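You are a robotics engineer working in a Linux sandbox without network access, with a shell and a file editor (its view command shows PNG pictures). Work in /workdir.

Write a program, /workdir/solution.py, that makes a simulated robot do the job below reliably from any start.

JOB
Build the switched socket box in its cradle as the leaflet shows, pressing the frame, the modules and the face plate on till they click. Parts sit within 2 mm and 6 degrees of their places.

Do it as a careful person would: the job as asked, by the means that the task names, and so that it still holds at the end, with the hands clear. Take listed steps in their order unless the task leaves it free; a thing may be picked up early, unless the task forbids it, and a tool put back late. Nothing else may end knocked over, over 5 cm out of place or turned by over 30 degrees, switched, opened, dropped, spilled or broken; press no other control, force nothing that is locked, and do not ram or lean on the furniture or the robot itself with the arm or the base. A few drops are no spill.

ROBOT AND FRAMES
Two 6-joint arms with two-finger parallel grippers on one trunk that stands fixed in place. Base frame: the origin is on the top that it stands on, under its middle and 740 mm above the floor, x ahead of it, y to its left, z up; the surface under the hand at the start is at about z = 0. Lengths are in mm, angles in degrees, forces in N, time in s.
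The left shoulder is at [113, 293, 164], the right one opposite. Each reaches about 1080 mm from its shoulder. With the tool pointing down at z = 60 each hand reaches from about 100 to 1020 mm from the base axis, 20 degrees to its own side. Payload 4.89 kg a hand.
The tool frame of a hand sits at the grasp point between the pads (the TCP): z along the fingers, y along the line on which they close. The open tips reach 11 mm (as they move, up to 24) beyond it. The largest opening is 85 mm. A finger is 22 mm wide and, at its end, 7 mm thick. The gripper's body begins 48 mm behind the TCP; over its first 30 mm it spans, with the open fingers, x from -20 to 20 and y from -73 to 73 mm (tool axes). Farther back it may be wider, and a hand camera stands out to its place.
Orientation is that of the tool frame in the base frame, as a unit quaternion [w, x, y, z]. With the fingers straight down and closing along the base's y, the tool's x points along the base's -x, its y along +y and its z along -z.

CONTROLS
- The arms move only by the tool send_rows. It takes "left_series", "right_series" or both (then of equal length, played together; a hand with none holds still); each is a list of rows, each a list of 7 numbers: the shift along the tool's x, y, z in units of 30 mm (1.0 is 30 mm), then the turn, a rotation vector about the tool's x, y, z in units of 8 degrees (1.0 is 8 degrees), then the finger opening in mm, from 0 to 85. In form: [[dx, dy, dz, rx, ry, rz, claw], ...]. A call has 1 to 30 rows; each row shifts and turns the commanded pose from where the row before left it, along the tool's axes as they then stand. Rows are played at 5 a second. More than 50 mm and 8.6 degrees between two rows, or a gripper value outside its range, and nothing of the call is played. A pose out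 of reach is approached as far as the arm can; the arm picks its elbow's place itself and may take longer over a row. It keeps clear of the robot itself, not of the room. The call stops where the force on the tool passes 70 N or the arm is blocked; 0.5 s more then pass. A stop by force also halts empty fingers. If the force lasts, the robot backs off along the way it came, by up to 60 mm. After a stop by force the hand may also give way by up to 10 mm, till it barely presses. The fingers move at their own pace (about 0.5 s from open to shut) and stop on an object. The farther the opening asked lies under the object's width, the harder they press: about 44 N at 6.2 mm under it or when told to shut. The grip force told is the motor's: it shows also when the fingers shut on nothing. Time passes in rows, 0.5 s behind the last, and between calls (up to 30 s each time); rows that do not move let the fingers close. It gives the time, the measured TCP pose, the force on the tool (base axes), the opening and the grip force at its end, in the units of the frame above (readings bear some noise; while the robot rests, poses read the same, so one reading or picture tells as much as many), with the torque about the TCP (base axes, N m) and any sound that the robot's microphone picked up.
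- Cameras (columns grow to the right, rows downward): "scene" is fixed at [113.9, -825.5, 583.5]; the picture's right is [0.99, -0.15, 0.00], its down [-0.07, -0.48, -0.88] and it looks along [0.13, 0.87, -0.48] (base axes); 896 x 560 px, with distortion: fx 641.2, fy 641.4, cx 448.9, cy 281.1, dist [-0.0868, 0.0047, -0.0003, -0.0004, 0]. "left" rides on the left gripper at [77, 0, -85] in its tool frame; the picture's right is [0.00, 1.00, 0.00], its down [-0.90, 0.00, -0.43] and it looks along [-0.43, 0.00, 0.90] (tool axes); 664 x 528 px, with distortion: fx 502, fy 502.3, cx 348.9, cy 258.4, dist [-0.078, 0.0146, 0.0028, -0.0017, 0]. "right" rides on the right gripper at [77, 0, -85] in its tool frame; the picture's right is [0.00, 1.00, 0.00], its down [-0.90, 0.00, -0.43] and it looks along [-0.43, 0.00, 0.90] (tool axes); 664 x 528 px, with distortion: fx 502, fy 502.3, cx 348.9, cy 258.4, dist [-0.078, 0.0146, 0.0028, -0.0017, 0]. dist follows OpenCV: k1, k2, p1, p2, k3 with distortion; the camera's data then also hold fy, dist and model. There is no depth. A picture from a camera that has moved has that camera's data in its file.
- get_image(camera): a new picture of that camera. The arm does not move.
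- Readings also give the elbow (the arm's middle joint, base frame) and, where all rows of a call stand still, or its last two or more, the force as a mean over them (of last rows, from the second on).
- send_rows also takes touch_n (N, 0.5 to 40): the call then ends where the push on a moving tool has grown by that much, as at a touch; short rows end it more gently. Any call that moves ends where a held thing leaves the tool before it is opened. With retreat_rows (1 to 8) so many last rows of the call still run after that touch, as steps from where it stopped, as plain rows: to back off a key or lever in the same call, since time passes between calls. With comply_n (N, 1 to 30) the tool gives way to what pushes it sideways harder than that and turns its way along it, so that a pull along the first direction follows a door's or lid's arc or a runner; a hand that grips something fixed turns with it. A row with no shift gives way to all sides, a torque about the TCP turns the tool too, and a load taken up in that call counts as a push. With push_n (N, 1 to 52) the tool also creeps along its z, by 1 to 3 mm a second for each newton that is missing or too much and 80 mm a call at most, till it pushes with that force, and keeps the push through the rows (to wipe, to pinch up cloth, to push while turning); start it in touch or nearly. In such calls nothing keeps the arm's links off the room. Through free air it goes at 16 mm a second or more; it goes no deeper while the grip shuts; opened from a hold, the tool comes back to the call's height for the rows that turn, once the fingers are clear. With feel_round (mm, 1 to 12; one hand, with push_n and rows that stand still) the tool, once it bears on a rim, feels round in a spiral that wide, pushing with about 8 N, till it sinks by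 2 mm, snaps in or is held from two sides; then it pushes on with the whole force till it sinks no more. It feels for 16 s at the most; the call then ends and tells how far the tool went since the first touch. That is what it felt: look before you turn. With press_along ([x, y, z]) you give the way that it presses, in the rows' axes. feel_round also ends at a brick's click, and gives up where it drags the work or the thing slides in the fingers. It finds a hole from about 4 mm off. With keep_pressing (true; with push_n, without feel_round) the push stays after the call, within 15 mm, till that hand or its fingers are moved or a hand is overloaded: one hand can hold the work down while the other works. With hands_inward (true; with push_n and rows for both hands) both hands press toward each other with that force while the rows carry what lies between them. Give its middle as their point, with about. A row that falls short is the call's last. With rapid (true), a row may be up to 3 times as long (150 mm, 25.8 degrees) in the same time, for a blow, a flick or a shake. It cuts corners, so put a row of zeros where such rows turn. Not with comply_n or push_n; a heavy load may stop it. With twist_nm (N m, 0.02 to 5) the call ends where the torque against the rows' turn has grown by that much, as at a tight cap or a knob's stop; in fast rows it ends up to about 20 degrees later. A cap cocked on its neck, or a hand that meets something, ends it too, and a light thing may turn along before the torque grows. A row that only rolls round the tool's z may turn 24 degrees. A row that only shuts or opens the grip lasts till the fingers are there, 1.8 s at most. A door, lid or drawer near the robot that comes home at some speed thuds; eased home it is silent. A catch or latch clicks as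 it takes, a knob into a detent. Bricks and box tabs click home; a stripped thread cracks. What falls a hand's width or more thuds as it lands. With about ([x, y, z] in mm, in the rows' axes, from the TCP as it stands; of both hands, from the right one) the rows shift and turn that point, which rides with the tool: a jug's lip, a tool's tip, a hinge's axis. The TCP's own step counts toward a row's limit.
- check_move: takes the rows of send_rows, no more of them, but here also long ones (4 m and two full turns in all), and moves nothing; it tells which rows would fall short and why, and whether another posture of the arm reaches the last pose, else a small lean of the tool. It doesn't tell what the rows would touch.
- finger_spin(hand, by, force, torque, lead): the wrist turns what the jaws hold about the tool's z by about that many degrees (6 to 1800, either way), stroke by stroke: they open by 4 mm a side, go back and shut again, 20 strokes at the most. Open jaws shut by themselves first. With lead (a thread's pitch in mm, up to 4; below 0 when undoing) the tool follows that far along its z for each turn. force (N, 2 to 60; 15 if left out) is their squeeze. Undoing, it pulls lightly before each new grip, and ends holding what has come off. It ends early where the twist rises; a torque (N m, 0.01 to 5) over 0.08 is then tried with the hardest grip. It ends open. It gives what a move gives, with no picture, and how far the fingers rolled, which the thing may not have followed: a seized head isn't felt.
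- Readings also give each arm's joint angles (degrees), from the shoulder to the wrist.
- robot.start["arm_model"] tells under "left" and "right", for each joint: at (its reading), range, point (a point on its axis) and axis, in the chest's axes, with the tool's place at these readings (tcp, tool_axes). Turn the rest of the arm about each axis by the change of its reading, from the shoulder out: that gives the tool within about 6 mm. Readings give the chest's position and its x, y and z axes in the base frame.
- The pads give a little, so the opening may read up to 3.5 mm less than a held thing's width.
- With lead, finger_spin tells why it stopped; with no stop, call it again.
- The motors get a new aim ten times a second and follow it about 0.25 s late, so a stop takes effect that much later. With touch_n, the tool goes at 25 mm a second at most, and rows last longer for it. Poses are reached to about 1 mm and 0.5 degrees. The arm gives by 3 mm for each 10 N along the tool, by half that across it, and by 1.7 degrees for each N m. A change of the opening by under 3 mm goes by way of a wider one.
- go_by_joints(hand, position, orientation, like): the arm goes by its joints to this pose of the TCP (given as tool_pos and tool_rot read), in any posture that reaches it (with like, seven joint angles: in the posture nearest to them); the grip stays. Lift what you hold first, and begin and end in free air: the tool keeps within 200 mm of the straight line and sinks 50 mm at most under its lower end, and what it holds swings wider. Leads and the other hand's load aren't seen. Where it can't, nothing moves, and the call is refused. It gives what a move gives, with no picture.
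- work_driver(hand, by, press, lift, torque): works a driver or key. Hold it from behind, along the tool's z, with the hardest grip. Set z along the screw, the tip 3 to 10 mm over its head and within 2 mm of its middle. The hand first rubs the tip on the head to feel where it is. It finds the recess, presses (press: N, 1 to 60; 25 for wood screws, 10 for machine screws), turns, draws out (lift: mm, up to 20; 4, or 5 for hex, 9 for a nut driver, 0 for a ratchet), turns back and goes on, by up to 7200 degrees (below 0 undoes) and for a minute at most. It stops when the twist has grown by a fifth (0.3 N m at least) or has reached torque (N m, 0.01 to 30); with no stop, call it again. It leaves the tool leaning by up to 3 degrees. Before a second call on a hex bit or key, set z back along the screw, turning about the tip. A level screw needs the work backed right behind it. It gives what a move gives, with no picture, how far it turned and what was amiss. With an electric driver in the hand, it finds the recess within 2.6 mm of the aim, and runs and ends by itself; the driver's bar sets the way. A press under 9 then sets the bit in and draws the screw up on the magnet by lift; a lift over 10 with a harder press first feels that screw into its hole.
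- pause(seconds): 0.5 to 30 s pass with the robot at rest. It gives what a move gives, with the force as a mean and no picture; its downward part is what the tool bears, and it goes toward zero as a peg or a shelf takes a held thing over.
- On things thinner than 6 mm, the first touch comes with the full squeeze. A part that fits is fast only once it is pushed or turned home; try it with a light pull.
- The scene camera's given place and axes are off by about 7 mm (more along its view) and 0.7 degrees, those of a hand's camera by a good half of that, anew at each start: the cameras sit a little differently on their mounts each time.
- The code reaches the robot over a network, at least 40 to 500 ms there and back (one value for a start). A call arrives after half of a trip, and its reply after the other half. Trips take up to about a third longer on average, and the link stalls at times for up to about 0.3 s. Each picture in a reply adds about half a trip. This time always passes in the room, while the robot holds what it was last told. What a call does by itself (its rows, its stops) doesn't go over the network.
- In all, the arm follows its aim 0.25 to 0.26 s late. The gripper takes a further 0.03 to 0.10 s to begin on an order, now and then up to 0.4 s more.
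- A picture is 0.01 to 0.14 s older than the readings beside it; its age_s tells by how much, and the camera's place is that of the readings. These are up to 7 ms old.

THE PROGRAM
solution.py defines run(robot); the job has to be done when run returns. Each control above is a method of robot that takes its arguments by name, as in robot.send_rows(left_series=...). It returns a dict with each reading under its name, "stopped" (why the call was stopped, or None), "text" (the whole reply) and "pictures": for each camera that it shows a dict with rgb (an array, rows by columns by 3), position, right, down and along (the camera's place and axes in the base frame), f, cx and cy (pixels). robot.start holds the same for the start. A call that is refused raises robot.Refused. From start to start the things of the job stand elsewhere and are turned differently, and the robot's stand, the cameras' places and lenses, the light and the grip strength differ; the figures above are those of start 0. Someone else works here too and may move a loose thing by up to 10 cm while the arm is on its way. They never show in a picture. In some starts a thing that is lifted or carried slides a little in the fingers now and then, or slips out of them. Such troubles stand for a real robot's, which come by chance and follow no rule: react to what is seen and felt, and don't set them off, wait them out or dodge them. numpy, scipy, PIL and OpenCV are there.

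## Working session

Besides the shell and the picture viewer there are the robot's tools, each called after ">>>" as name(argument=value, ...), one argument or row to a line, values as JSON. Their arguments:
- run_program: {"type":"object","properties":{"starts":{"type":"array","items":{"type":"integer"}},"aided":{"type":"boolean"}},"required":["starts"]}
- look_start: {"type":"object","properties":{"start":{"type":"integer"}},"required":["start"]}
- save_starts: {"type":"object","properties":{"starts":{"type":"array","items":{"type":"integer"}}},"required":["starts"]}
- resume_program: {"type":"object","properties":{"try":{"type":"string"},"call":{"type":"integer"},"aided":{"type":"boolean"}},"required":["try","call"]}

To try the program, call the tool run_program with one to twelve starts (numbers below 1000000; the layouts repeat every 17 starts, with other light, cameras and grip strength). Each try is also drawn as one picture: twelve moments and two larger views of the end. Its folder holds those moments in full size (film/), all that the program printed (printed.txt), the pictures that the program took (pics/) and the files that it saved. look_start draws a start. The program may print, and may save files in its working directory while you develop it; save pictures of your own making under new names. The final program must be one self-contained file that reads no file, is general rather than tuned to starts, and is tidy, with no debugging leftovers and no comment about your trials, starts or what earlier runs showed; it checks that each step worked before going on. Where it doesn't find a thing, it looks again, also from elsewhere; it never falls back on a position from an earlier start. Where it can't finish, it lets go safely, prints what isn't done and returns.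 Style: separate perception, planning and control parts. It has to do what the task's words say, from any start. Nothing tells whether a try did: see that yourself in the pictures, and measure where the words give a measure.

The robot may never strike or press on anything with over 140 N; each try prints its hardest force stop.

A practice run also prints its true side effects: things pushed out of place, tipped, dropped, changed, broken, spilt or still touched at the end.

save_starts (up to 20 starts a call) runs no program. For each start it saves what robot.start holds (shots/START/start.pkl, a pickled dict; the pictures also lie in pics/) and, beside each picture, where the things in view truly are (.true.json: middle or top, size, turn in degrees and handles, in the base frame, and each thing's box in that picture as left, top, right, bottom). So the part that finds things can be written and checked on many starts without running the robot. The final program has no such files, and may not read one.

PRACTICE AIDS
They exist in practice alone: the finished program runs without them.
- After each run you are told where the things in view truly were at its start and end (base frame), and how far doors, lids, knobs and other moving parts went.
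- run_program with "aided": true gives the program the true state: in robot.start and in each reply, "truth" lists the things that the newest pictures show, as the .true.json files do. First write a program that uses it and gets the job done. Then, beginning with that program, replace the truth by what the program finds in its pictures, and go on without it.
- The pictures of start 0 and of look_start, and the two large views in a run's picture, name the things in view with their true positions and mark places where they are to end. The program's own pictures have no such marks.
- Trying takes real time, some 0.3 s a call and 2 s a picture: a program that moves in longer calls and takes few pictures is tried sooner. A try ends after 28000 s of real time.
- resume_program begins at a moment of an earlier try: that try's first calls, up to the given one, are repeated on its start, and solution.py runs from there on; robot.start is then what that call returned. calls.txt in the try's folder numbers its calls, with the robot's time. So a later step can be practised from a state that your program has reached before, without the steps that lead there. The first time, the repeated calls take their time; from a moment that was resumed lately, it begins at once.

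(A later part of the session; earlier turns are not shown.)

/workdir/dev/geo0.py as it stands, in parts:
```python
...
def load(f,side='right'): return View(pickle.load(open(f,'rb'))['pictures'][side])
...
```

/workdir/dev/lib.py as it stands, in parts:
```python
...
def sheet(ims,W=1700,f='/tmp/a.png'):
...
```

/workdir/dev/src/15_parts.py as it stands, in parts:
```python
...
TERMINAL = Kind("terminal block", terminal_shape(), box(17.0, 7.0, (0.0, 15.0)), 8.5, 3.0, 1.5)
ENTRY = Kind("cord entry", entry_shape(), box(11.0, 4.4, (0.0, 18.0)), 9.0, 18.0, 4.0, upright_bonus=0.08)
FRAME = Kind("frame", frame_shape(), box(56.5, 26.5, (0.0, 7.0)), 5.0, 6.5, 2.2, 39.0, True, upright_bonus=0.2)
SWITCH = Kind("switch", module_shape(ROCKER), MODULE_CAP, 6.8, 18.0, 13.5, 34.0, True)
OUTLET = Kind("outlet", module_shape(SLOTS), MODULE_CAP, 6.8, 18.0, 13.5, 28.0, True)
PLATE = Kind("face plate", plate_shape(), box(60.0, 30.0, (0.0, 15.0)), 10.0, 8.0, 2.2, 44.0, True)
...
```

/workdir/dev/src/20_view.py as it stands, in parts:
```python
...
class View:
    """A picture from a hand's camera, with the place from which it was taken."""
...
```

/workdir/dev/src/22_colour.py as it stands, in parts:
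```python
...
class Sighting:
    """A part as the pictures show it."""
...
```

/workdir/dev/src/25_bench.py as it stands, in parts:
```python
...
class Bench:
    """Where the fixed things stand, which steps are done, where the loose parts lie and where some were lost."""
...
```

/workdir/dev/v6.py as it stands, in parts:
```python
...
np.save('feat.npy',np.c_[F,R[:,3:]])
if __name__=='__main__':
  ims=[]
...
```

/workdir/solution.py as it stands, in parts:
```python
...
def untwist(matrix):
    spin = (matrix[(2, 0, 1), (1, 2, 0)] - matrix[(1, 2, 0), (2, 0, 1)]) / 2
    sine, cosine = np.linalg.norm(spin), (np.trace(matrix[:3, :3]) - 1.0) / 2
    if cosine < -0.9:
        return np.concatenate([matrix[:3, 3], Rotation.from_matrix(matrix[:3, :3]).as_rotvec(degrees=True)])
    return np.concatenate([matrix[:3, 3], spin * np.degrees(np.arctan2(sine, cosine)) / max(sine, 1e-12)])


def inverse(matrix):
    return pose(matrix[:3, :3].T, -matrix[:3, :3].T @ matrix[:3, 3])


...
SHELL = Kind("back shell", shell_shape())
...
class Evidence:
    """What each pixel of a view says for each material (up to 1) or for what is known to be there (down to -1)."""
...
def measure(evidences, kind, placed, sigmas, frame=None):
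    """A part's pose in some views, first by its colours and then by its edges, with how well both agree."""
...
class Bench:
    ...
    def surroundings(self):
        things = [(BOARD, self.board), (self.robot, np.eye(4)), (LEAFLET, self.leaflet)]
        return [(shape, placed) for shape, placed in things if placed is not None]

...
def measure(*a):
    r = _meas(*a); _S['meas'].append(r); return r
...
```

```bash
cd /workdir/runs/012_start2; wc -l log.txt; sed -n 1,110p log.txt | cut -c1-200
```

```text
453 log.txt
   5    13  get_bearings
   8    16     sought P[505.  65.   0.] z[0. 0. 1.] h4.5
  11    18     sought P[282.2 -24.4   3.9] z[0. 0. 1.] h-90.0
  11    18   calibrate [P[282.2 -24.4   3.9] z[0. 0. 1.] h-90.0 P[282.2 -24.4   3.9] z[0. 0. 1.] h90.0]
  29    36     cal [V14 V17 V20 V23 V26 V29] P[285.  -25.    8.9] z[-0.  0.  1.] h-90.0 P[ 75.3  -3.5 -92.5] z[-0.4  0.   0.9] h89.9 [76. 87. 81. 75. 83. 77. 62. 74. 63. 49. 65. 63.]
  47    70     sought None
  47    70    leaflet P[505.  65.   0.] z[0. 0. 1.] h4.5 board P[285.  -25.    8.9] z[-0.  0.  1.] h-90.0
  47    70      <switch [195.  37.  15.] t0 c0.78 e0.96 s1.0>
  47    70      <cord entry [ 368. -154.   18.] t0 c0.55 e0.92 s1.0>
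  47    70      <frame [355. 165.  23.] t0 c0.86 e0.81 s1.0>
  47    70      <terminal block [365. 289.   7.] t0 c0.66 e0.68 s1.0>
  47    70      <cord entry [190. 169.   9.] t0 c0.63 e0.98 s1.0>
  47    70      <outlet [ 58.   8. 113.] t83 c0.66 e0.21 s0.6>
  47    70      <outlet [ 141. -261.   14.] t0 c0.83 e0.86 s1.0>
  47    70      <switch [ 263. -399.   15.] t0 c0.76 e0.88 s0.9>
  47    70      <face plate [ 355. -287.   18.] t0 c0.91 e0.94 s1.0>
  47    70      <outlet [410. -71.  23.] t0 c0.82 e0.96 s0.9>
  47    70      <outlet [ 541. -171.   19.] t81 c0.68 e0.37 s0.7>
  47    70  fetch 0
  47    70   inspect <terminal block [365. 289.   7.] t0 c0.66 e0.68 s1.0>
  53    80      examined [V50 V53] <terminal block [365. 289.   8.] t0 c0.75 e0.76 s1.0 I>h3.9 TRUE  err[-0.4 -0.4  0. ] yaw4 tilt0
  53    80   pick <terminal block [365. 289.   8.] t0 c0.75 e0.76 s1.0 I> G(w14 g28 [ 0. -0. 31.])
  66    99      part V66 True <terminal block [365. 289.   8.] t1 c0.70 e0.87 s1.0> h3.7 TRUE  err[-0.  -0.5  0.3] yaw4 tilt0
  76   110      hold V76 q0.87/0.87 in tool [-0.2 -0.  22.9] pitch0.1 h3.8 TRUE  err[0.4 0.  0.9] yaw4 tilt0
  76   110     picked True right 14.0
  76   110  insert 0
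  80   115     hold V80 q0.88/0.82 in tool [-0.2 -0.  22.9] pitch0.1 h-89.9 TRUE  err[-0.5 -0.   0.4] yaw-90 tilt1
  86   121      hold V86 q0.86/0.83 in tool [-0.3 -0.  22.9] pitch0.1 h-89.9 TRUE  err[ 0.4 -0.2  1. ] yaw-90 tilt1
  86   121      shell V86 q0.78 P[285.  -25.3   9.2] z[0. 0. 1.] h-90.0
  87   123     lined (0.0, 0.0) [ 0.2  0.   6.5 -0.  -0.1  0.1]
  88   124      ! stopped in row 5 (right hand): the force on the tool changed by as much as was asked; the  [] [287.0, -25.6, 43.2] [0.4, -0.9, 1.1] 14.0
  89   125      ! stopped in row 2 (right hand): the force on the tool changed by as much as was asked; the  [] [287.0, -25.6, 43.2] [0.4, 0.4, -0.2] 14.0
  89   125   let_go 8.0
  91   128    inserted False
  91   128  secure 0
  97   133     shell V97 q0.26 P[285.  -25.3   9.2] z[0. 0. 1.] h-90.0
  97   133     state 0 [V94 V97] ENTERED <terminal block [286. -25.  25.] t6 c0.38 e0.73 s1.0> <terminal block [286. -25.  25.] t6 c0.38 e0.73 s1.0> [-0.2  0.2  5.2  5.6  0.5  0.5]
  97   133   press 0
 106   146       ! stopped in row 6 (right hand): the force on the tool changed by as much as was asked; the  [] [286.8, -25.3, 56.3] [-0.2, -0.3, 1.3] 0.0
 107   147     pressed False
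 113   151     shell V113 q0.19 P[285.  -25.3   9.2] z[0. 0. 1.] h-90.0
 113   151     state 0 [V110 V113] ENTERED <terminal block [286. -25.  25.] t6 c0.39 e0.73 s1.0> <terminal block [286. -25.  25.] t6 c0.39 e0.73 s1.0> [ 0.   0.2  5.4  5.7 -0.4 -0. ]
 113   151  SETBACK Setback('the terminal block is not in its place')
 113   151  fetch 0
 113   151   inspect <terminal block [290. -23.  19.] t0 c0.35 e0.41 s1.0>
 119   162      examined [V116 V119] <terminal block [287. -25.  25.] t10 c0.31 e0.74 s1.0 I>h89.9 TRUE  err[-0.1 -0.4  0.8] yaw-90 tilt9
 119   162   pick <terminal block [287. -25.  25.] t10 c0.31 e0.74 s1.0 I> G(w14 g21 [ 0. -0. 31.])
 131   183      part V131 True <terminal block [287. -26.  25.] t10 c0.45 e0.82 s1.0> h90.0 TRUE  err[-0.1 -0.5  1. ] yaw-90 tilt9
 140   194      hold V140 q0.75/0.83 in tool [ 0.5  0.1 23.1] pitch0.1 h-89.9 TRUE  err[ 0.1 -0.9 -0. ] yaw-90 tilt10
 140   194     picked True right 14.0
 140   194  insert 0
 152   204     hold V152 q0.75/0.85 in tool [ 0.5  0.1 23.1] pitch0.1 h-90.2 TRUE  err[ 0.5 -0.3  0.3] yaw-91 tilt1
 154   206      hold V154 q0.70/0.74 in tool [ 0.5  0.2 23.1] pitch0.1 h-89.7 TRUE  err[ 0.2 -0.  -0.3] yaw-90 tilt1
 154   206      shell V154 q0.32 P[285.  -25.3   9.2] z[0. 0. 1.] h-90.0
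 154   206     lined (0.0, 0.0) [-0.2  0.2  6.4  0.1  0.   0.3]
 155   208      ! stopped in row 3 (right hand): the force on the tool changed by as much as was asked; the  [] [287.3, -25.7, 48.1] [-0.6, -0.1, 0.8] 14.0
 162   214      hold V162 q0.71/0.76 in tool [ 0.5  0.2 23.1] pitch0.1 h-90.2 TRUE  err[ 0.5 -0.5  0.1] yaw-91 tilt1
 162   214      shell V162 q0.33 P[285.  -25.3   9.2] z[0. 0. 1.] h-90.0
 167   220     lined (0.0, 0.0) [-0.1  0.6  6.5  0.1  0.2  0.1]
 168   221      ! stopped in row 2 (right hand): the force on the tool changed by as much as was asked; the  [] [287.4, -25.8, 48.2] [-0.3, 0.2, 1.3] 14.0
 175   226      hold V175 q0.72/0.76 in tool [ 0.5  0.2 23.1] pitch0.1 h-89.9 TRUE  err[ 0.4 -0.7 -0.6] yaw-90 tilt1
 175   226      shell V175 q0.35 P[285.  -25.3   9.2] z[0. 0. 1.] h-90.0
 177   229     lined (0.0, 0.9) [-0.3  1.1  6.5 -0.3 -0.   0.1]
 178   230      ! stopped in row 3 (right hand): the force on the tool changed by as much as was asked; the  [] [288.0, -25.2, 48.3] [0.5, 1.1, 0.7] 14.0
 185   236      hold V185 q0.68/0.66 in tool [ 0.5  0.2 23. ] pitch0.1 h-90.4 TRUE  err[-0.1 -0.3 -0.2] yaw-91 tilt0
 185   236      shell V185 q0.35 P[285.  -25.3   9.2] z[0. 0. 1.] h-90.0
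 186   238     lined (0.0, -0.9) [ 0.1 -1.1  6.3  0.1  0.2  0.1]
 187   239      ! stopped in row 3 (right hand): the force on the tool changed by as much as was asked; the  [] [286.2, -25.8, 48.2] [0.2, 0.2, 0.6] 14.0
 190   241      hold V190 q0.74/0.78 in tool [ 0.5  0.2 23. ] pitch0.1 h-89.9 TRUE  err[-0.1 -0.9 -0.1] yaw-90 tilt0
 190   241      shell V190 q0.32 P[285.  -25.3   9.2] z[0. 0. 1.] h-90.0
 190   241     lined (0.9, 0.0) [ 0.7 -0.2  6.5 -0.3 -0.   0.1]
 191   243      ! stopped in row 3 (right hand): the force on the tool changed by as much as was asked; the  [] [286.6, -26.6, 48.2] [0.1, -0.3, 0.9] 14.0
 197   248      hold V197 q0.70/0.73 in tool [ 0.5  0.2 23. ] pitch0.1 h-89.7 TRUE  err[ 0.2 -0.3  0.2] yaw-90 tilt1
 197   248      shell V197 q0.32 P[285.  -25.3   9.2] z[0. 0. 1.] h-90.0
 197   248     lined (-0.9, 0.0) [-1.   0.2  6.8 -0.   0.   0.3]
 198   250      ! stopped in row 3 (right hand): the force on the tool changed by as much as was asked; the  [] [286.2, -25.0, 48.0] [0.3, -1.0, 0.9] 14.0
 202   252      hold V202 q0.73/0.76 in tool [ 0.6  0.2 23. ] pitch0.2 h-90.2 TRUE  err[ 0.6 -0.5  0.5] yaw-91 tilt1
 202   252      shell V202 q0.35 P[285.  -25.3   9.2] z[0. 0. 1.] h-90.0
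 202   252     lined (0.0, 1.7) [ 0.2  1.6  6.1 -0.   0.  -0.2]
 203   254      ! stopped in row 3 (right hand): the force on the tool changed by as much as was asked; the  [] [288.5, -26.0, 48.3] [0.2, 0.5, 1.4] 14.0
 210   260      hold V210 q0.74/0.77 in tool [ 0.6  0.2 23. ] pitch0.2 h-90.2 TRUE  err[ 0.1 -0.4  0.1] yaw-91 tilt1
 210   260      shell V210 q0.19 P[285.  -25.3   9.2] z[0. 0. 1.] h-90.0
 212   263     lined (0.0, -1.7) [ 0.  -2.1  6.5 -0.  -0.   0.2]
 213   264      ! stopped in row 3 (right hand): the force on the tool changed by as much as was asked; the  [] [285.5, -25.6, 48.0] [0.8, 0.1, 0.4] 14.0
 217   267      hold V217 q0.77/0.78 in tool [ 0.5  0.2 23. ] pitch0.2 h-90.1 TRUE  err[ 0.2 -0.8 -0.1] yaw-91 tilt1
 217   267      shell V217 q0.33 P[285.  -25.3   9.2] z[0. 0. 1.] h-90.0
 217   267     lined (1.7, 0.0) [ 1.5  0.2  6.5  0.2  0.1 -0.1]
 218   268      ! stopped in row 3 (right hand): the force on the tool changed by as much as was asked; the  [] [286.7, -27.2, 48.2] [-1.3, 1.2, 0.8] 14.0
 221   272       ! stopped in row 2 (right hand): the force on the tool changed by as much as was asked; the  [] [286.9, -25.0, 49.4] [0.3, -1.4, 0.9] 14.0
 223   272      hold V223 q0.81/0.82 in tool [ 0.5  0.2 23. ] pitch0.2 h-89.8 TRUE  err[-0.2 -0.7 -0.4] yaw-90 tilt0
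 223   272      shell V223 q0.21 P[285.  -25.3   9.2] z[0. 0. 1.] h-90.0
 224   274       ! stopped in row 2 (right hand): the force on the tool changed by as much as was asked; the  [] [286.4, -24.6, 50.4] [0.0, 0.1, 1.0] 14.0
 226   275      hold V226 q0.73/0.73 in tool [ 0.5  0.2 23. ] pitch0.2 h-89.9 TRUE  err[ 0.3 -0.7  0.3] yaw-90 tilt0
 226   275      shell V226 q0.28 P[285.  -25.3   9.2] z[0. 0. 1.] h-90.0
 229   279       ! stopped in row 2 (right hand): the force on the tool changed by as much as was asked; the  [] [286.3, -24.9, 49.6] [-0.6, -1.5, 1.4] 14.0
 231   280      hold V231 q0.79/0.79 in tool [ 0.5  0.2 23. ] pitch0.2 h-90.1 TRUE  err[ 0.2 -0.4 -0.1] yaw-90 tilt0
 231   280      shell V231 q0.27 P[285.  -25.3   9.2] z[0. 0. 1.] h-90.0
 233   283       ! stopped in row 2 (right hand): the force on the tool changed by as much as was asked; the  [] [287.1, -24.5, 50.1] [-0.2, -1.3, 0.8] 14.0
 233   283     lined (-1.7, 0.0) [-1.3  0.3  7.7  0.1 -0.1 -0.3]
 234   284      ! stopped in row 3 (right hand): the force on the tool changed by as much as was asked; the  [] [287.0, -24.6, 50.0] [-0.6, -1.4, 1.7] 14.0
 235   285  SETBACK Setback('the terminal block does not go into its place')
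 236   286  lay_down P[ 0.   0.  -0.2] z[0. 0. 1.] h0.0
 241   291     hold V241 q0.74/0.80 in tool [ 0.5  0.2 23. ] pitch0.2 h-99.8 TRUE  err[-0.  -0.9  0.3] yaw-100 tilt1
 244   295      ! stopped in row 5 (right hand): the force on the tool changed by as much as was asked; the  [] [365.3, -6.3, 39.7] [-0.5, 0.3, 0.3] 14.0
 244   295   let_go 16.0
 246   298  secure 0
 252   302     shell V252 q0.24 P[285.  -25.3   9.2] z[0. 0. 1.] h-90.0
 252   302     state 0 [V249 V252] ASTRAY <terminal block [285. -24.  17.] t1 c-0.87 e0.33 s1.0> <terminal block [285. -24.  17.] t1 c-0.87 e0.33 s1.0> [-1.5 -2.3 -2.2 -1.  -0.4 -0.1]
 252   302  SETBACK Setback('the terminal block is not in its place')
 252   302  fetch 0
```

```bash
cd /workdir/dev/src; cat 22_colour.py
```

```text
# ======================================================================================
# Perception: colours, and finding things by them
# ======================================================================================

# Per material, its looks in light, shade and glare: log brightness, log red/green, log blue/green, and their spreads.
TINTS = np.array([
    (MAT, 4.57, -0.21, -0.14, 0.16, 0.035, 0.025), (MAT, 4.10, -0.21, -0.16, 0.40, 0.045, 0.035),
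    (MAT, 4.75, -0.13, -0.15, 0.14, 0.040, 0.025), (WOOD, 4.72, 0.17, -0.28, 0.18, 0.030, 0.035),
    (WOOD, 4.25, 0.19, -0.31, 0.40, 0.035, 0.045), (WOOD, 4.55, 0.00, -0.22, 0.25, 0.100, 0.035),
    (BROWN, 4.15, 0.28, -0.37, 0.45, 0.050, 0.060), (BROWN, 4.85, 0.24, -0.26, 0.20, 0.050, 0.050),
    (WHITE, 5.32, 0.03, -0.04, 0.17, 0.025, 0.025), (WHITE, 4.85, 0.04, -0.06, 0.30, 0.045, 0.040),
    (GREY, 4.80, 0.00, 0.00, 0.13, 0.022, 0.022), (GREY, 4.35, 0.02, -0.02, 0.30, 0.040, 0.040),
    (DARK, 3.85, 0.04, -0.03, 0.22, 0.040, 0.035), (DARK, 3.30, 0.04, -0.07, 0.42, 0.075, 0.065),
    (DARK, 4.35, 0.04, -0.04, 0.35, 0.050, 0.050),
    (RED, 4.25, 1.03, -0.17, 0.30, 0.120, 0.060), (RED, 4.90, 0.60, -0.14, 0.30, 0.170, 0.060),
    (GREEN, 4.40, -0.58, -0.40, 0.22, 0.120, 0.045), (GREEN, 3.70, -0.63, -0.43, 0.35, 0.140, 0.060),
    (BRASS, 4.80, 0.21, -0.62, 0.30, 0.090, 0.130), (BRASS, 4.30, 0.25, -0.90, 0.30, 0.130, 0.150)], np.float32)


def tint_likelihood(tints, row):
    distance = np.square((tints - row[1:4]) / row[4:]) @ np.ones(3, np.float32)
    return np.square(1.0 / np.square(1.0 + distance / 6.0)) / row[4:].prod()


def material_fits(view):
    """For each material and pixel, how well the colour fits, from 0 to 1. The mat and the board give the white balance."""
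    logs = np.log(view.rgb + 6.0)
    tints = np.dstack([logs.mean(axis=2), logs[..., 0] - logs[..., 1], logs[..., 2] - logs[..., 1]])
    samples, references = tints[::8, ::8].reshape(-1, 3), TINTS[(0, 3), 1:4]
    cast_of_light = np.zeros(3, np.float32)
    for spread in (0.09, 0.07, 0.05, 0.04, 0.04):
        offsets = samples[:, None] - references - cast_of_light
        weights = np.exp(-0.5 * np.square(offsets / (0.4, spread, spread)).sum(axis=2))
        cast_of_light += (offsets * weights[..., None]).sum(axis=(0, 1)) / (weights.sum() + 20.0)
    tints -= cast_of_light
    likelihoods = np.zeros((UNKNOWN + 1, *tints.shape[:2]), np.float32)
    likelihoods[UNKNOWN] = 2.0
    for row in TINTS:
        likelihoods[int(row[0])] += tint_likelihood(tints, row)
    return np.sqrt(likelihoods / likelihoods.max(axis=0))


def outline(view, points):
    """The pixel polygon of a convex solid, or None if it lies behind the camera."""
    local = apply(inverse(view.pose), points)
    if np.ptp(local, axis=0).max() > 70.0:
        shares = np.linspace(0.0, 1.0, 9)[:, None, None, None]
        local = (shares * local[:, None] + (1.0 - shares) * local).reshape(-1, 3)
    local = local[local[:, 2] > 10.0]
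    return cv2.convexHull(view.pixels(local).round().astype(np.int32)) if len(local) > 2 else None


class Evidence:
    """What each pixel of a view says for each material (up to 1) or for what is known to be there (down to -1)."""

    def __init__(self, view, scene):
        self.view, self.scene = view, list(scene)
        if view.fits is None:
            view.fits = material_fits(view)
        expected = np.zeros(view.fits.shape, np.uint8)
        expected[:BROWN + 1] = 1
        for shape, placed in self.scene + [view.fingers]:
            margin = 1.5 * view.focal[0] / max(np.linalg.norm(apply(placed, shape.middle) - view.origin), 130.0)
            for points, material in shape.solids:
                polygon = outline(view, apply(placed, points)) if material > BROWN else None
                if polygon is not None:
                    cv2.fillConvexPoly(expected[material], polygon, 1)
                    cv2.polylines(expected[material], [polygon], True, 1, 1 if material == UNKNOWN else int(2 * margin) + 1)
        self.hidden = expected[UNKNOWN] > 0
        expected[UNKNOWN] = 1
        self.odds = (view.fits - (view.fits * expected).max(axis=0)) * ~self.hidden
        self.odds[:, (0, -1)] = self.odds[:, :, (0, -1)] = 0.0
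        self.unexplained = self.odds[WHITE:UNKNOWN].max(axis=0) > 0.35

    def index(self, materials, pixels):
        """Where the odds of materials at pixels lie in the flattened array."""
        width, height = self.view.size
        columns = np.minimum(np.maximum(pixels[..., 0] + 0.5, 0.0), width - 1.0).astype(np.int32)
        rows = np.minimum(np.maximum(pixels[..., 1] + 0.5, 0.0), height - 1.0).astype(np.int32)
        return (materials * height + rows) * width + columns

    def at(self, materials, pixels):
        return self.odds.take(self.index(materials, pixels))


def poses_around(pivot, vectors):
    """The pivot's pose after each of many shifts and turns along its own axes."""
    moves = np.tile(np.eye(4), (len(vectors), 1, 1))
    moves[:, :3, :3], moves[:, :3, 3] = Rotation.from_rotvec(vectors[:, 3:], degrees=True).as_matrix(), vectors[:, :3]
    return pivot @ moves


def fit_colours(evidences, shape, placed, sigmas, frame=None, rounds=7):
    """The pose, within about these sigmas along the given frame's axes, at which a shape covers its colours best."""
    random = np.random.default_rng(0)
    pivot = pose(None if frame is None else frame[:3, :3], apply(placed, shape.middle))
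    points, areas, materials = shape.sample(600)
    points, areas = apply(placed, points), areas @ placed[:3, :3].T
    shown = []
    for evidence in evidences:
        sights = points - evidence.view.origin
        ranges, facing = np.linalg.norm(sights, axis=1), -(unit(sights) * unit(areas)).sum(axis=1)
        distances = cast([(shape, placed), *evidence.scene], evidence.view.origin, unit(sights))[0]
        shown.append(np.where(facing > 0.0, distances > ranges - 4.0, facing > -0.3))
    points, areas = apply(inverse(pivot), points), areas @ pivot[:3, :3]
    mean, spread = np.zeros(6), np.array(sigmas, float)
    for _ in range(rounds):
        vectors = mean + spread * random.standard_normal((100, 6))
        merits = np.zeros(len(vectors))
        for evidence, keep in zip(evidences, shown):
            to_camera = inverse(evidence.view.pose) @ poses_around(pivot, vectors)
            turned = to_camera[:, :3, :3].transpose(0, 2, 1)
            local = points[keep] @ turned + to_camera[:, None, :3, 3]
            weights = np.maximum(-((areas[keep] @ turned) * local).sum(axis=2), 0.0) / np.maximum(local[..., 2], 50.0) ** 3
            merits += (weights * evidence.at(materials[keep], evidence.view.pixels(local))).sum(axis=1)
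        merits -= 0.004 * np.abs(merits).max() * np.square(vectors / np.maximum(sigmas, 1e-6)).sum(axis=1)
        best = vectors[np.argsort(-merits)[:12]]
        mean, spread = best.mean(axis=0), 0.35 * spread + 0.75 * best.std(axis=0)
    return pivot @ twist(mean) @ inverse(pivot) @ placed


def agreement(evidence, shape, placed):
    """How well a posed shape explains the colours (up to 1), and the share of it that the view shows."""
    view = evidence.view
    corners = view.project(apply(placed, shape.corners))
    scale = view.focal[0] / np.linalg.norm(apply(placed, shape.middle) - view.origin)
    low, high = corners.min(axis=0) - 4.0 * scale, corners.max(axis=0) + 4.0 * scale
    stride = max(np.sqrt(np.prod(high - low) / 3000.0), 1.0)
    grid = np.dstack(np.meshgrid(np.arange(low[0], high[0], stride), np.arange(low[1], high[1], stride)))
    pixels = grid.reshape(-1, 2)
    rays = view.rays(pixels)
    distances, materials = cast([(shape, placed)], view.origin, rays)[:2]
    columns, rows = np.clip(pixels + 0.5, 0, view.size - 1).astype(int).T
    covered, open_to_view = np.isfinite(distances), view.inside(pixels, 0.0) & ~evidence.hidden[rows, columns]
    shown = covered & open_to_view & (cast(evidence.scene, view.origin, rays)[0] > distances - 3.0)
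    kernel = np.ones((2 * int(3.0 * scale / stride + 0.5) + 1,) * 2, np.uint8)
    around = cv2.dilate(covered.reshape(grid.shape[:2]).astype(np.uint8), kernel).ravel().astype(bool) & ~covered
    spill = (around & open_to_view & evidence.unexplained[rows, columns]).sum()
    support = evidence.at(materials[shown], pixels[shown]).sum()
    return float((support - 0.5 * spill) / max(shown.sum(), 10)), float(shown.sum() / max(covered.sum(), 1))


def level_under(scene, points):
    """The height of the table, or of what is known to stand on it, under points."""
    heights = np.zeros(len(points))
    for shape, placed in scene:
        above = apply(inverse(placed), np.c_[points[:, :2], np.full(len(points), 300.0)])
        heights = np.maximum(heights, 300.0 - shape.cast(above, np.tile(-placed[2, :3], (len(points), 1)))[0])
    return heights


def set_down(scene, shape, placed, origin=None):
    """The pose moved up or down, or along the line of sight from an origin, till the shape rests on the scene."""
    points = apply(placed, shape.sample(100)[0])
    middle = apply(placed, shape.middle)
    points = middle + (points - middle) * (0.75, 0.75, 1.0)
    lowest = apply(placed, shape.corners)[:, 2].min()
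    rise = np.percentile(level_under(scene, points), 80, method="lower") - lowest
    way = UP if origin is None else (origin - middle) / (origin - middle)[2]
    return shift(*(rise * way)) @ placed


@dataclass(eq=False)
class Sighting:
    """A part as the pictures show it."""
    kind: Kind
    pose: np.ndarray
    colours: float
    edges: float
    share: float
    distance: float
    inspected: bool = False
    failures: int = 0

    @property
    def merit(self):
        """How well the pictures bear it out, with a little in favour of a part that stands upright."""
        return self.colours + self.edges + self.kind.upright_bonus * (self.tilt < 35.0)

    @property
    def clarity(self):
        return self.merit * min(self.share / 0.9, 1.0) + 0.3 * (self.distance < 280.0) + 0.3 * self.inspected

    @property
    def middle(self):
        return apply(self.pose, self.kind.shape.middle)

    @property
    def tilt(self):
        return angle_between(self.pose[:3, 2], UP)


def blobs(evidence):
    """Patches of unexplained pixels that are big enough for a part, the biggest first: pixels and area in square mm."""
    view = evidence.view
    size = max(int(round(1.2 * view.focal[0] / view.origin[2])), 3)
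    mask = cv2.morphologyEx(evidence.unexplained.astype(np.uint8), cv2.MORPH_CLOSE, np.ones((2, 2), np.uint8))
    mask = cv2.morphologyEx(mask, cv2.MORPH_OPEN, np.ones((size, size), np.uint8))
    count, labels, stats, centres = cv2.connectedComponentsWithStats(cv2.dilate(mask, np.ones((size + 1, size + 1), np.uint8)))
    ranges = np.linalg.norm(view.on_level(centres, 15.0) - view.origin, axis=1)
    found = []
    for label in np.flatnonzero(stats[:, 4] * (ranges / view.focal[0]) ** 2 > 70.0):
        pixels = np.argwhere((labels == label) & (mask > 0))[:, ::-1]
        if label and len(pixels):
            found.append((pixels, len(pixels) * (ranges[label] / view.focal[0]) ** 2))
    return sorted(found, key=lambda blob: -blob[1])


def guesses(evidence, pixels, area, shape, rests):
    """For each way of lying, the rough pose at which a shape covers most of a blob, with the area covered."""
    view = evidence.view
    low, high = pixels.min(axis=0), pixels.max(axis=0)
    centre = (low + high) / 2
    spot = view.on_level([centre], 15.0)
    level, sight = level_under(evidence.scene, spot)[0], view.origin - spot[0]
    stride = int(max(3.5 * view.focal[0] / np.linalg.norm(sight), np.sqrt(np.prod(high - low + 1.0) / 200.0)))
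    seeds = np.dstack(np.meshgrid(*[np.arange(-span, span + 1) for span in (high - low) // (2 * stride)])).reshape(-1, 2) * stride
    points, areas, materials = shape.sample(260)
    for rest in rests:
        height = level + apply(rest, shape.middle)[2]
        spot = view.on_level([centre], height)[0]
        yaws = np.arange(0.0, 180.0 if abs(rest[2, 2]) > 0.99 else 360.0, 7.5 if shape.half[0] > 30.0 else 15.0)
        poses = poses_around(shift(*spot[:2], level), np.c_[np.zeros((len(yaws), 5)), yaws]) @ rest
        weights = np.maximum(unit(sight) @ poses[:, :3, :3] @ areas.T, 0.0)
        if weights.sum(axis=1).min() > 3.5 * area:
            continue
        indices = evidence.index(materials, view.project(points @ poses[:, :3, :3].transpose(0, 2, 1) + poses[:, None, :3, 3]))
        merits = np.array([evidence.odds.take(index[weight > 0.0] + (seeds @ (1, view.size[0]))[:, None], mode="clip")
                           @ weight[weight > 0.0] for index, weight in zip(indices, weights)])
        best, seed = np.unravel_index(merits.argmax(), merits.shape)
        if merits.max() > 0.15 * weights[best].sum():
            yield merits.max(), shift(*(view.on_level([centre + seeds[seed]], height)[0] - spot)) @ poses[best]


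LYING_STILL = np.array([3.0, 3.0, 0.8, 0.4, 0.4, 10.0])
LYING_ASKEW = np.array([4.0, 4.0, 4.0, 12.0, 12.0, 10.0])
LYING_ANYHOW = np.array([7.0, 7.0, 9.0, 28.0, 28.0, 20.0])


def measure(evidences, kind, placed, sigmas, frame=None):
    """A part's pose in some views, first by its colours and then by its edges, with how well both agree."""
    views, scene = [evidence.view for evidence in evidences], evidences[0].scene
    rough = fit_colours(evidences, kind.shape, placed, sigmas, frame)
    reach = np.linalg.norm(apply(rough, kind.shape.middle) - views[-1].origin)
    reaches = (5.0, 3.0, 2.0, 1.5) if reach < 280.0 else (3.0, 1.5)
    fitted, edges = fit_edges(views, kind.shape, rough, scene, placed, sigmas, reaches, frame)
    colours, shares = np.array([agreement(evidence, kind.shape, fitted) for evidence in evidences]).T
    return Sighting(kind, fitted, float(colours @ shares / max(shares.sum(), 0.4)), edges, float(shares.max()), reach)


def identify(evidence, pixels, area, kinds):
    """The parts that a blob may be, the likeliest first."""
    candidates = [(merit, kind, placed) for kind in kinds for merit, placed in guesses(evidence, pixels, area, kind.shape, kind.rests)]
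    candidates.sort(key=lambda candidate: -candidate[0])
    sightings = []
    for merit, kind, placed in candidates[:5]:
        if merit > 0.65 * candidates[0][0]:
            placed = set_down(evidence.scene, kind.shape, placed, evidence.view.origin)
            sightings.append(measure([evidence], kind, placed, LYING_STILL))
    return sorted(sightings, key=lambda sighting: -sighting.merit)


def find_parts(view, scene, kinds, on_table):
    """All loose parts that a view shows in front of a known scene."""
    found, tried = [], []
    for _ in range(3):
        evidence = Evidence(view, scene + [(sighting.kind.shape, sighting.pose) for sighting in found])
        evidence.scene, known = list(scene), len(found)
        for pixels, area in blobs(evidence):
            spot = view.on_level([pixels.mean(axis=0)], 15.0)[0]
            if area < 15000.0 and on_table(spot) and not any(np.linalg.norm(spot - other) < 5.0 for other in tried):
                tried.append(spot)
                found += [sighting for sighting in identify(evidence, pixels, area, kinds)[:1] if sighting.merit > 0.55]
        if len(found) == known:
            break
    return found


def scrutinise(evidences, spot, kinds):
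    """The part that close views show near a spot, however it lies, or None."""
    starts = []
    for evidence in evidences:
        centre = evidence.view.project(spot)
        near = [(np.linalg.norm(pixels[::7] - centre, axis=1).min(), pixels, area) for pixels, area in blobs(evidence)]
        distance, pixels, area = min(near, key=lambda blob: blob[0], default=(np.inf, None, None))
        if distance < 70.0:
            starts += [start for start in identify(evidence, pixels, area, kinds)[:3] if np.linalg.norm(start.middle - spot) < 60.0]
    best = None
    for sigmas, handicap, good in ((LYING_STILL, 0.0, 0.0), (LYING_ASKEW, 0.09, np.inf), (LYING_ANYHOW, 0.12, 1.15)):
        if best is None or best[0] < good:
            for start in starts:
                sighting = measure(evidences, start.kind, start.pose, sigmas)
                if best is None or sighting.merit - handicap > best[0]:
                    best = (sighting.merit - handicap, sighting)


def find_shell(view):
    """The pose of the empty shell in a view, or None. It may be turned the wrong way round."""
    evidence, sightings = Evidence(view, []), []
    for pixels, area in blobs(evidence):
        if 4000.0 < area < 25000.0:
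            for _, placed in guesses(evidence, pixels, area, SHELL.shape, [shift(z=BOARD_THICKNESS)]):
                sightings += [measure([evidence], SHELL, placed @ turn("z", flip), np.array([4.0, 4.0, 5.0, 0.4, 0.4, 5.0]))
                              for flip in (0.0, 180.0)]
    best = max(sightings, key=lambda sighting: sighting.clarity, default=None)
    return best.pose if best is not None and best.clarity > 1.3 else None


def survey_box(views, shape, candidates, scene, mount):
    """The camera's pose in the tool frame and the box's pose, from views all round it and its rough poses; None if they disagree."""
    sigmas = np.array([7.0, 7.0, 5.0, 0.5, 0.5, 1.5])
    evidences = [Evidence(view, scene) for view in views]
    fits = max(([fit_edges([evidence.view], shape, fit_colours([evidence], shape, rough, sigmas), scene, rough, sigmas,
                           (10.0, 6.0, 4.0, 2.5, 1.5)) for evidence in evidences] for rough in candidates),
               key=lambda found: sum(edges for _, edges in found))
    clear = [(view, placed) for view, (placed, edges) in zip(views, fits) if edges > 0.4]
    if len(clear) < 3:
        return None
    mount, placed, edges = calibrate([view for view, _ in clear], shape, [placed for _, placed in clear], scene, mount)
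    return (mount, placed) if edges > 0.4 else None


def board_under(views, shell):
    """The board's pose: that of the shell or turned half round, whichever covers more wood."""
    def wood(placed):
        points = apply(placed, [(x, y, 0.0) for x in range(-270, 280, 20) for y in range(-50, 150, 10)])
        seen = [(view, pixels[view.inside(pixels)].astype(int)) for view in views for pixels in [view.project(points)]]
        return sum(view.fits[WOOD, pixels[:, 1], pixels[:, 0]].sum() for view, pixels in seen)

    return max((shell, shell @ turn("z", 180.0)), key=wood)


def find_leaflet(view):
    """The pose of the leaflet's foot, a long straight border with the mat before it and paper behind, or None."""
    cell, fits = 3.0, material_fits(view)
    ground = np.dstack(np.meshgrid(np.arange(250.0, 750.0, cell), np.arange(-550.0, 550.0, cell), 0.0))
    pixels = view.project(ground).astype(np.float32)
    paper = cv2.remap(fits[[WHITE, GREY]].max(axis=0) - fits[MAT], pixels[..., 0], pixels[..., 1], cv2.INTER_LINEAR)
    offsets = np.dstack(np.meshgrid(np.arange(-40, 41) * cell, np.arange(-85, 86) * cell, 0.0))
    best = (0.45, None)
    for yaw in np.arange(-24.0, 25.0, 1.5):
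        x, y, _ = np.moveaxis(apply(turn("z", -yaw), offsets), -1, 0)
        sheet = (x > 0.0) & (x < 12.0) & (np.abs(y) < 210.0)
        mat = (np.abs(x) < 12.0) & (np.abs(y) < 245.0) & ~sheet
        merits = cv2.filter2D(paper, -1, (sheet * 1.0 - mat) / (sheet.sum() + mat.sum()), borderType=cv2.BORDER_CONSTANT)
        if merits.max() > best[0]:
            best = (merits.max(), shift(*ground[np.unravel_index(merits.argmax(), merits.shape)]) @ turn("z", yaw))
    return best[1]
```

```bash
cd /workdir/runs/012_start2; python3 -c "
import cv2,numpy as np
ims=[cv2.imread('pics/%03d_right.png'%n) for n in (86,94,97,110)]
print([i.shape for i in ims])
cv2.imwrite('/tmp/a.png',np.vstack([np.hstack(ims[:2]),np.hstack(ims[2:])]))
"; sed -n 86,93p calls.txt | cut -c1-400
```

```text
86 121.2 s get_image
87 122.6 s send_rows
88 124.2 s send_rows
89 125.2 s send_rows
90 126.8 s send_rows
91 127.9 s send_rows
92 128.0 s check_move
93 129.4 s send_rows[ WARN:0@0.081] global loadsave.cpp:275 findDecoder imread_('pics/086_right.png'): can't open/read file: check file path/integrity
[ WARN:0@0.086] global loadsave.cpp:275 findDecoder imread_('pics/094_right.png'): can't open/read file: check file path/integrity
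[ WARN:0@0.086] global loadsave.cpp:275 findDecoder imread_('pics/097_right.png'): can't open/read file: check file path/integrity
[ WARN:0@0.090] global loadsave.cpp:275 findDecoder imread_('pics/110_right.png'): can't open/read file: check file path/integrity
Traceback (most recent call last):
  File "<string>", line 4, in <module>
    print([i.shape for i in ims])
           ^^^^^^^
AttributeError: 'NoneType' object has no attribute 'shape'
```

View /tmp/a.png

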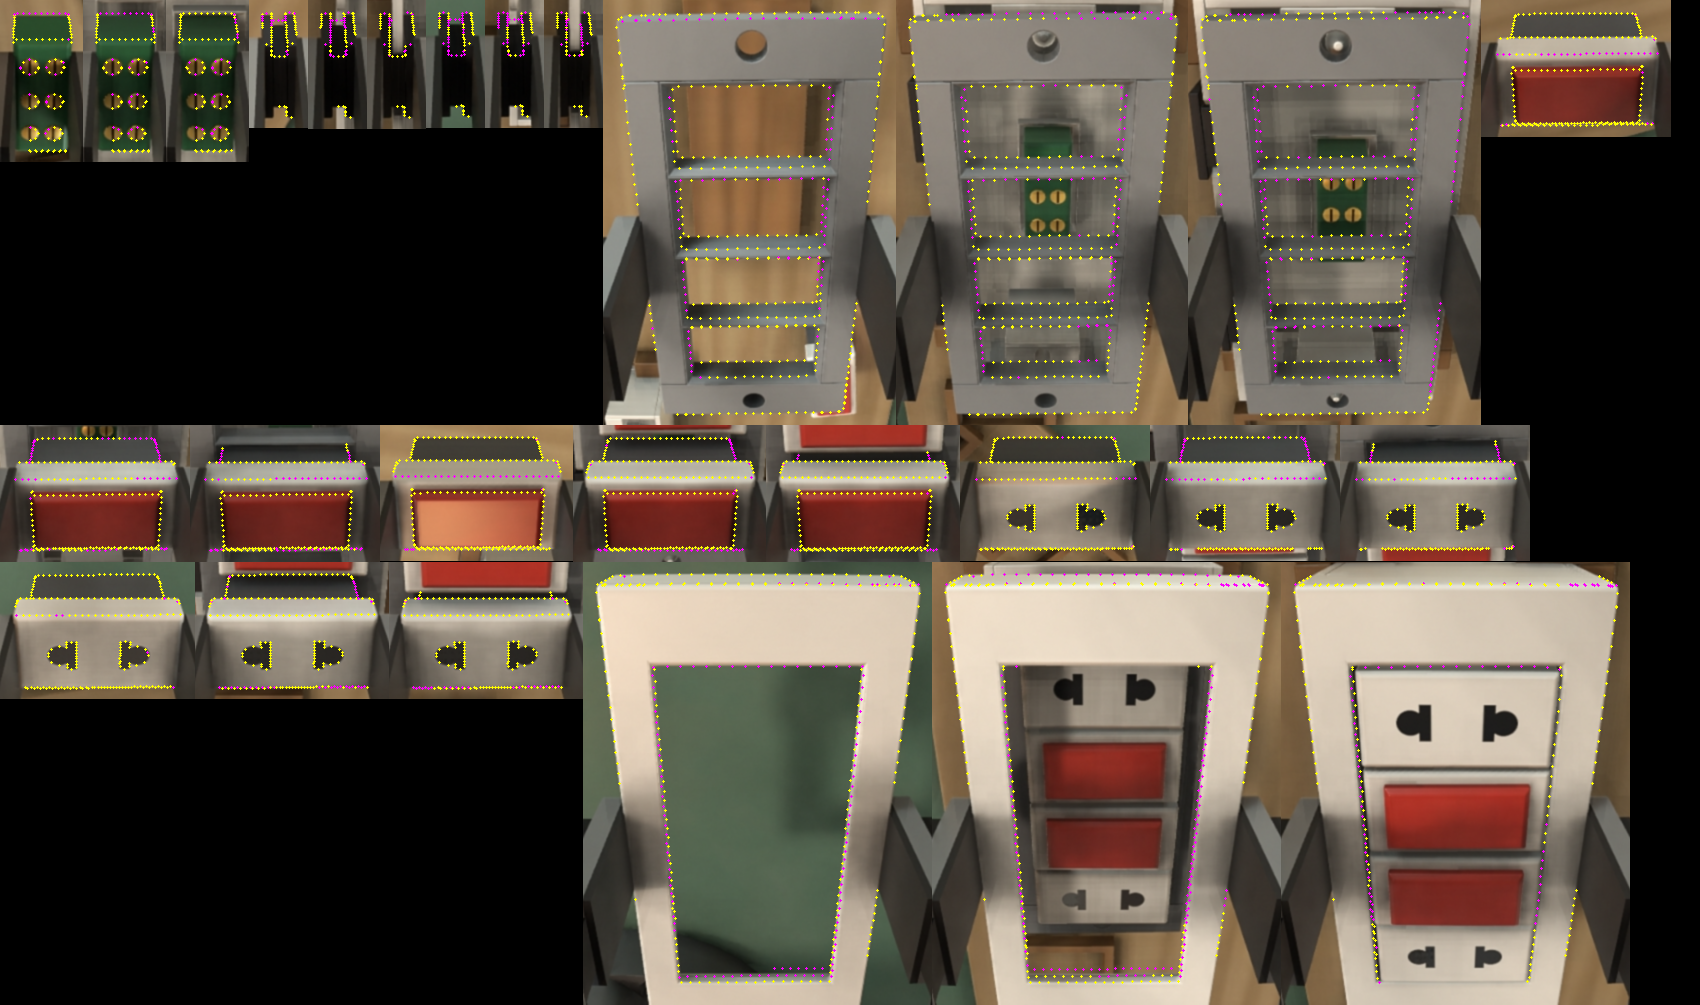

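```bash
cd /workdir/runs/012_start2; ls pics | head -20; ls pics | wc -l; ls pics | tail -4; python3 -c "
import pickle
f=open('views.pkl','rb'); L=[]
while 1:
    try: L.append(pickle.load(f))
    except EOFError: break
print(len(L), [v['n'] for v in L][:30])
"
```

```text
000_left.json
000_left.png
000_right.json
000_right.png
000_scene.json
000_scene.png
009_right.json
009_right.png
013_right.json
013_right.png
016_right.json
016_right.png
020_right.json
020_right.png
023_right.json
023_right.png
027_right.json
027_right.png
030_right.json
030_right.png
382
993_left.json
993_left.png
996_left.json
996_left.png
188 [8, 11, 14, 17, 20, 23, 26, 29, 32, 35, 38, 41, 44, 47, 50, 53, 66, 76, 80, 86, 94, 97, 110, 113, 116, 119, 131, 140, 152, 154]
```

```bash
cd /workdir/dev; cat > rv.py <<'E'
from lib import *
import lib
def loadrun(run):
    d=glob.glob('/workdir/runs/%s*'%run)[0]
    f=open(d+'/views.pkl','rb'); L=[]
    while 1:
        try: L.append(pickle.load(f))
        except EOFError: break
    ps=sorted([p for p in glob.glob(d+'/pics/*.png') if not os.path.basename(p).startswith('000')], key=lambda p:int(os.path.basename(p).split('_')[0]))
    if len(ps)!=len(L): print('mismatch',len(ps),len(L))
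    for x,p in zip(L,ps): x['file']=p
    return {x['n']:x for x in L}
def view(x):
    pic=dict(rgb=cv2.imread(x['file'])[...,::-1],f=x['focal'][0],fy=x['focal'][1],cx=x['centre'][0],cy=x['centre'][1],dist=x['dist'])
    return View(pic,x['tool'],x['mount'],x['opening'])
KIND={k.name:k for k in (TERMINAL,ENTRY,FRAME,SWITCH,OUTLET,PLATE)}
def bench_of(x):
    b=Bench([np.array([60.,420,164]),np.array([60.,-420,164])]); b.shell,b.board,b.leaflet,b.done=x['shell'],x['board'],x['leaflet'],set(x['done'])
    b.loose=[Sighting(KIND[l[0]],*l[1:]) for l in x['loose']]
    return b
if __name__=='__main__':
    R=loadrun(sys.argv[1]); ims=[]
    for n in sys.argv[2:]:
        im=cv2.imread(R[int(n)]['file'])[...,::-1].copy(); cv2.putText(im,n,(5,20),0,.7,(255,255,0),2); ims.append(im)
    sheet(ims,W=664*min(len(ims),3 if len(ims)>4 else 2))
E
python3 rv.py 012 86 94 97 110
```

```text
(no output)
```

View /tmp/a.png

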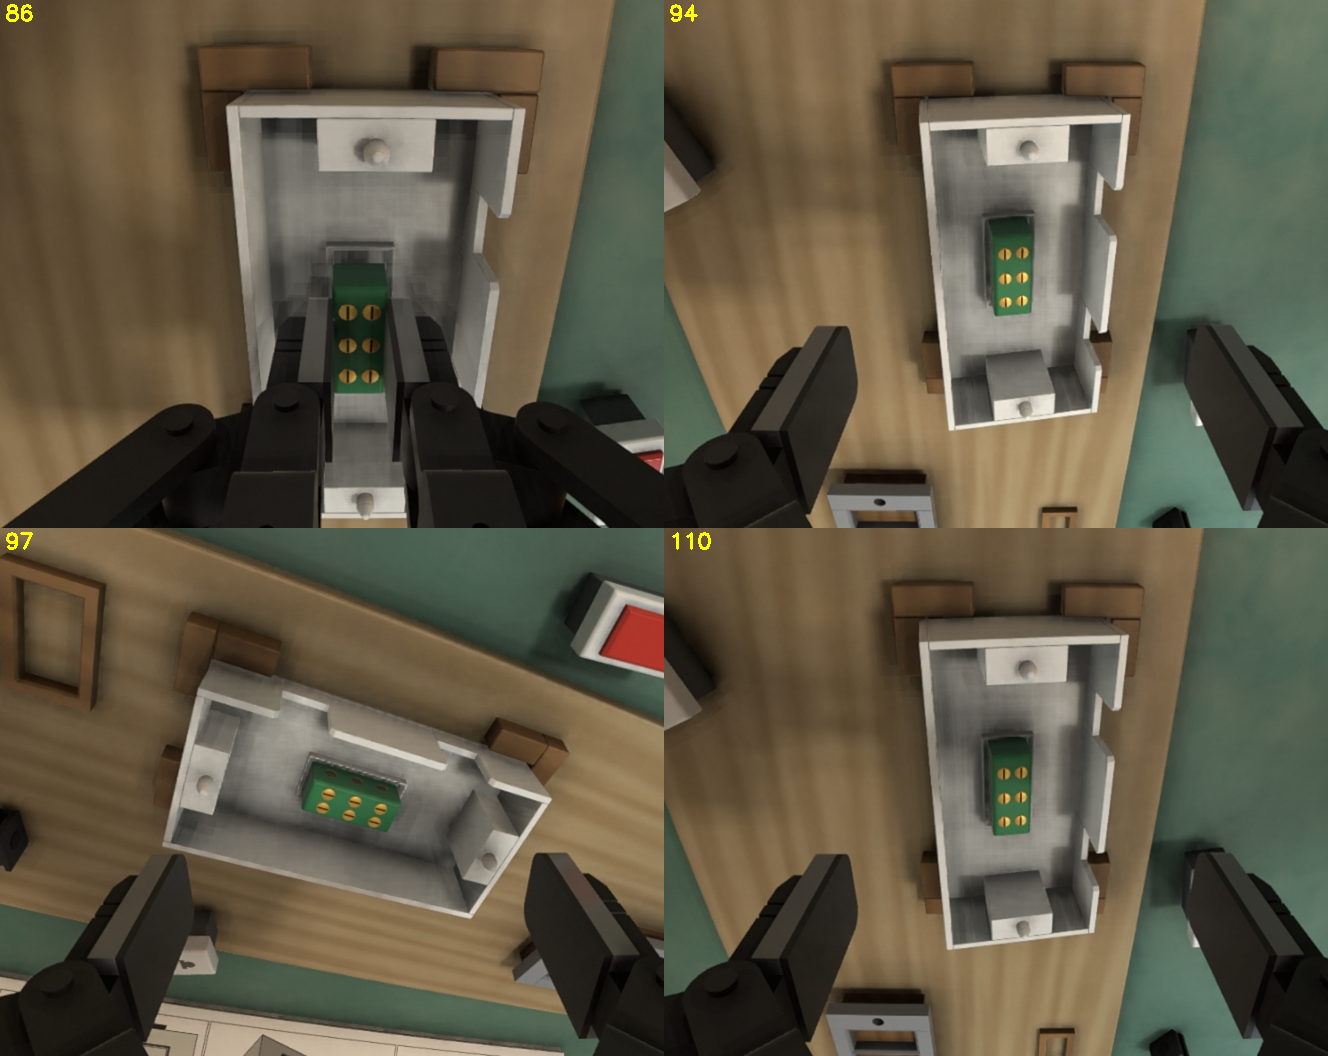

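```bash
cd /workdir/dev; cat > w1.py <<'E'
from rv import *
R=loadrun('012')
for ns in ((86,),(94,97),(110,113),(249,252)):
    vs=[view(R[n]) for n in ns]; b=bench_of(R[ns[0]])
    ev=[Evidence(v,b.surroundings()) for v in vs]
    s=measure(ev,SHELL,b.shell,np.array([3,3,5,8,5,3.]))
    print(ns, untwist(inverse(b.shell)@s.pose), s.colours,s.edges)
E
python3 w1.py; grep -n "open\|claw\|grip" ../runs/010_start5/solution.py | sed -n 1,60p | cut -c1-170
```

```text
(86,) [  6.46   4.12   2.12   3.87 -21.86   0.22] 0.37199238244118343 0.1521261166079974
(94, 97) [ 0.69 -3.48  6.96 -4.85 -2.45 -0.51] 0.5646268298189071 0.22839304937802377
(110, 113) [ 0.09 -2.72  6.81 -3.05 -1.23  0.23] 0.5683859638231868 0.27517204430127634
(249, 252) [-0.87 -1.4   5.83  1.99  0.92  1.  ] 0.7066888192687371 0.3691371825465101
116:def tip_depth(opening):
118:    return float(np.interp(opening, (0, 10, 20, 30, 40, 50, 60, 70, 85), (24.1, 24.3, 24.0, 23.4, 22.4, 20.9, 18.8, 16.1, 10.5)))
140:def finger_spheres(opening):
150:    finger[:, 1] += opening / 2
151:    finger[:, 2] = tip_depth(opening) - finger[:, 2]
160:def hand_spheres(tool, opening):
161:    return carried(tool, np.vstack([finger_spheres(opening), HAND_SPHERES]))
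273:    def finger_room(self, tool, opening):
274:        return self.room(carried(tool, finger_spheres(opening)))
287:    def allows(self, tool, opening, margin=6.0, load=None):
289:        if self.arm_room(tool) < min(margin, 6.0) or self.finger_room(tool, opening) < margin:
329:def routes(space, start, goal, opening, load=None, margin=8.0):
336:        return all(space.allows(tool, opening, margin, load) for i in (3, 1, 2, 0) for tool in middle[i::4])
372:        self.claw = 85.0
380:        self.opening = reply[self.side + "_opening"]
381:        self.grip_force = reply[self.side + "_grasp_force"]
401:        return [[*map(float, step[:3] / 30.0), *map(float, step[3:] / 8.0), float(self.claw)] for step in steps]
431:    def set_claw(self, opening):
432:        self.claw = float(np.clip(opening, 0.0, 85.0))
438:        return View(picture, self.camera_fix, self.tool, self.opening)
457:        if not sp.allows(goal,a.claw,3): return False
458:        for path in routes(sp,a.aim,goal,a.claw,margin=3):
466:        data.append(dict(tag=tag,side=a.side,pic=dict(o['pictures'][a.side]),truth=o['truth'],tool=a.tool,opening=a.opening))
467:        pickle.dump(data,open('data.pkl','wb'))
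482:    # name, seat, height of top for grip, depth, closing axis yaw, width, entry
498:            a.claw=min(85,w+16)
503:        a.set_claw(max(w-8,0)); print('  grip',a.opening,a.grip_force,a.force)
517:        a.follow([shift(z=a.force[2]*.3-.5)@a.aim]); a.set_claw(w+8); a.follow([shift(z=60)@a.aim]); a.set_claw(85)
```

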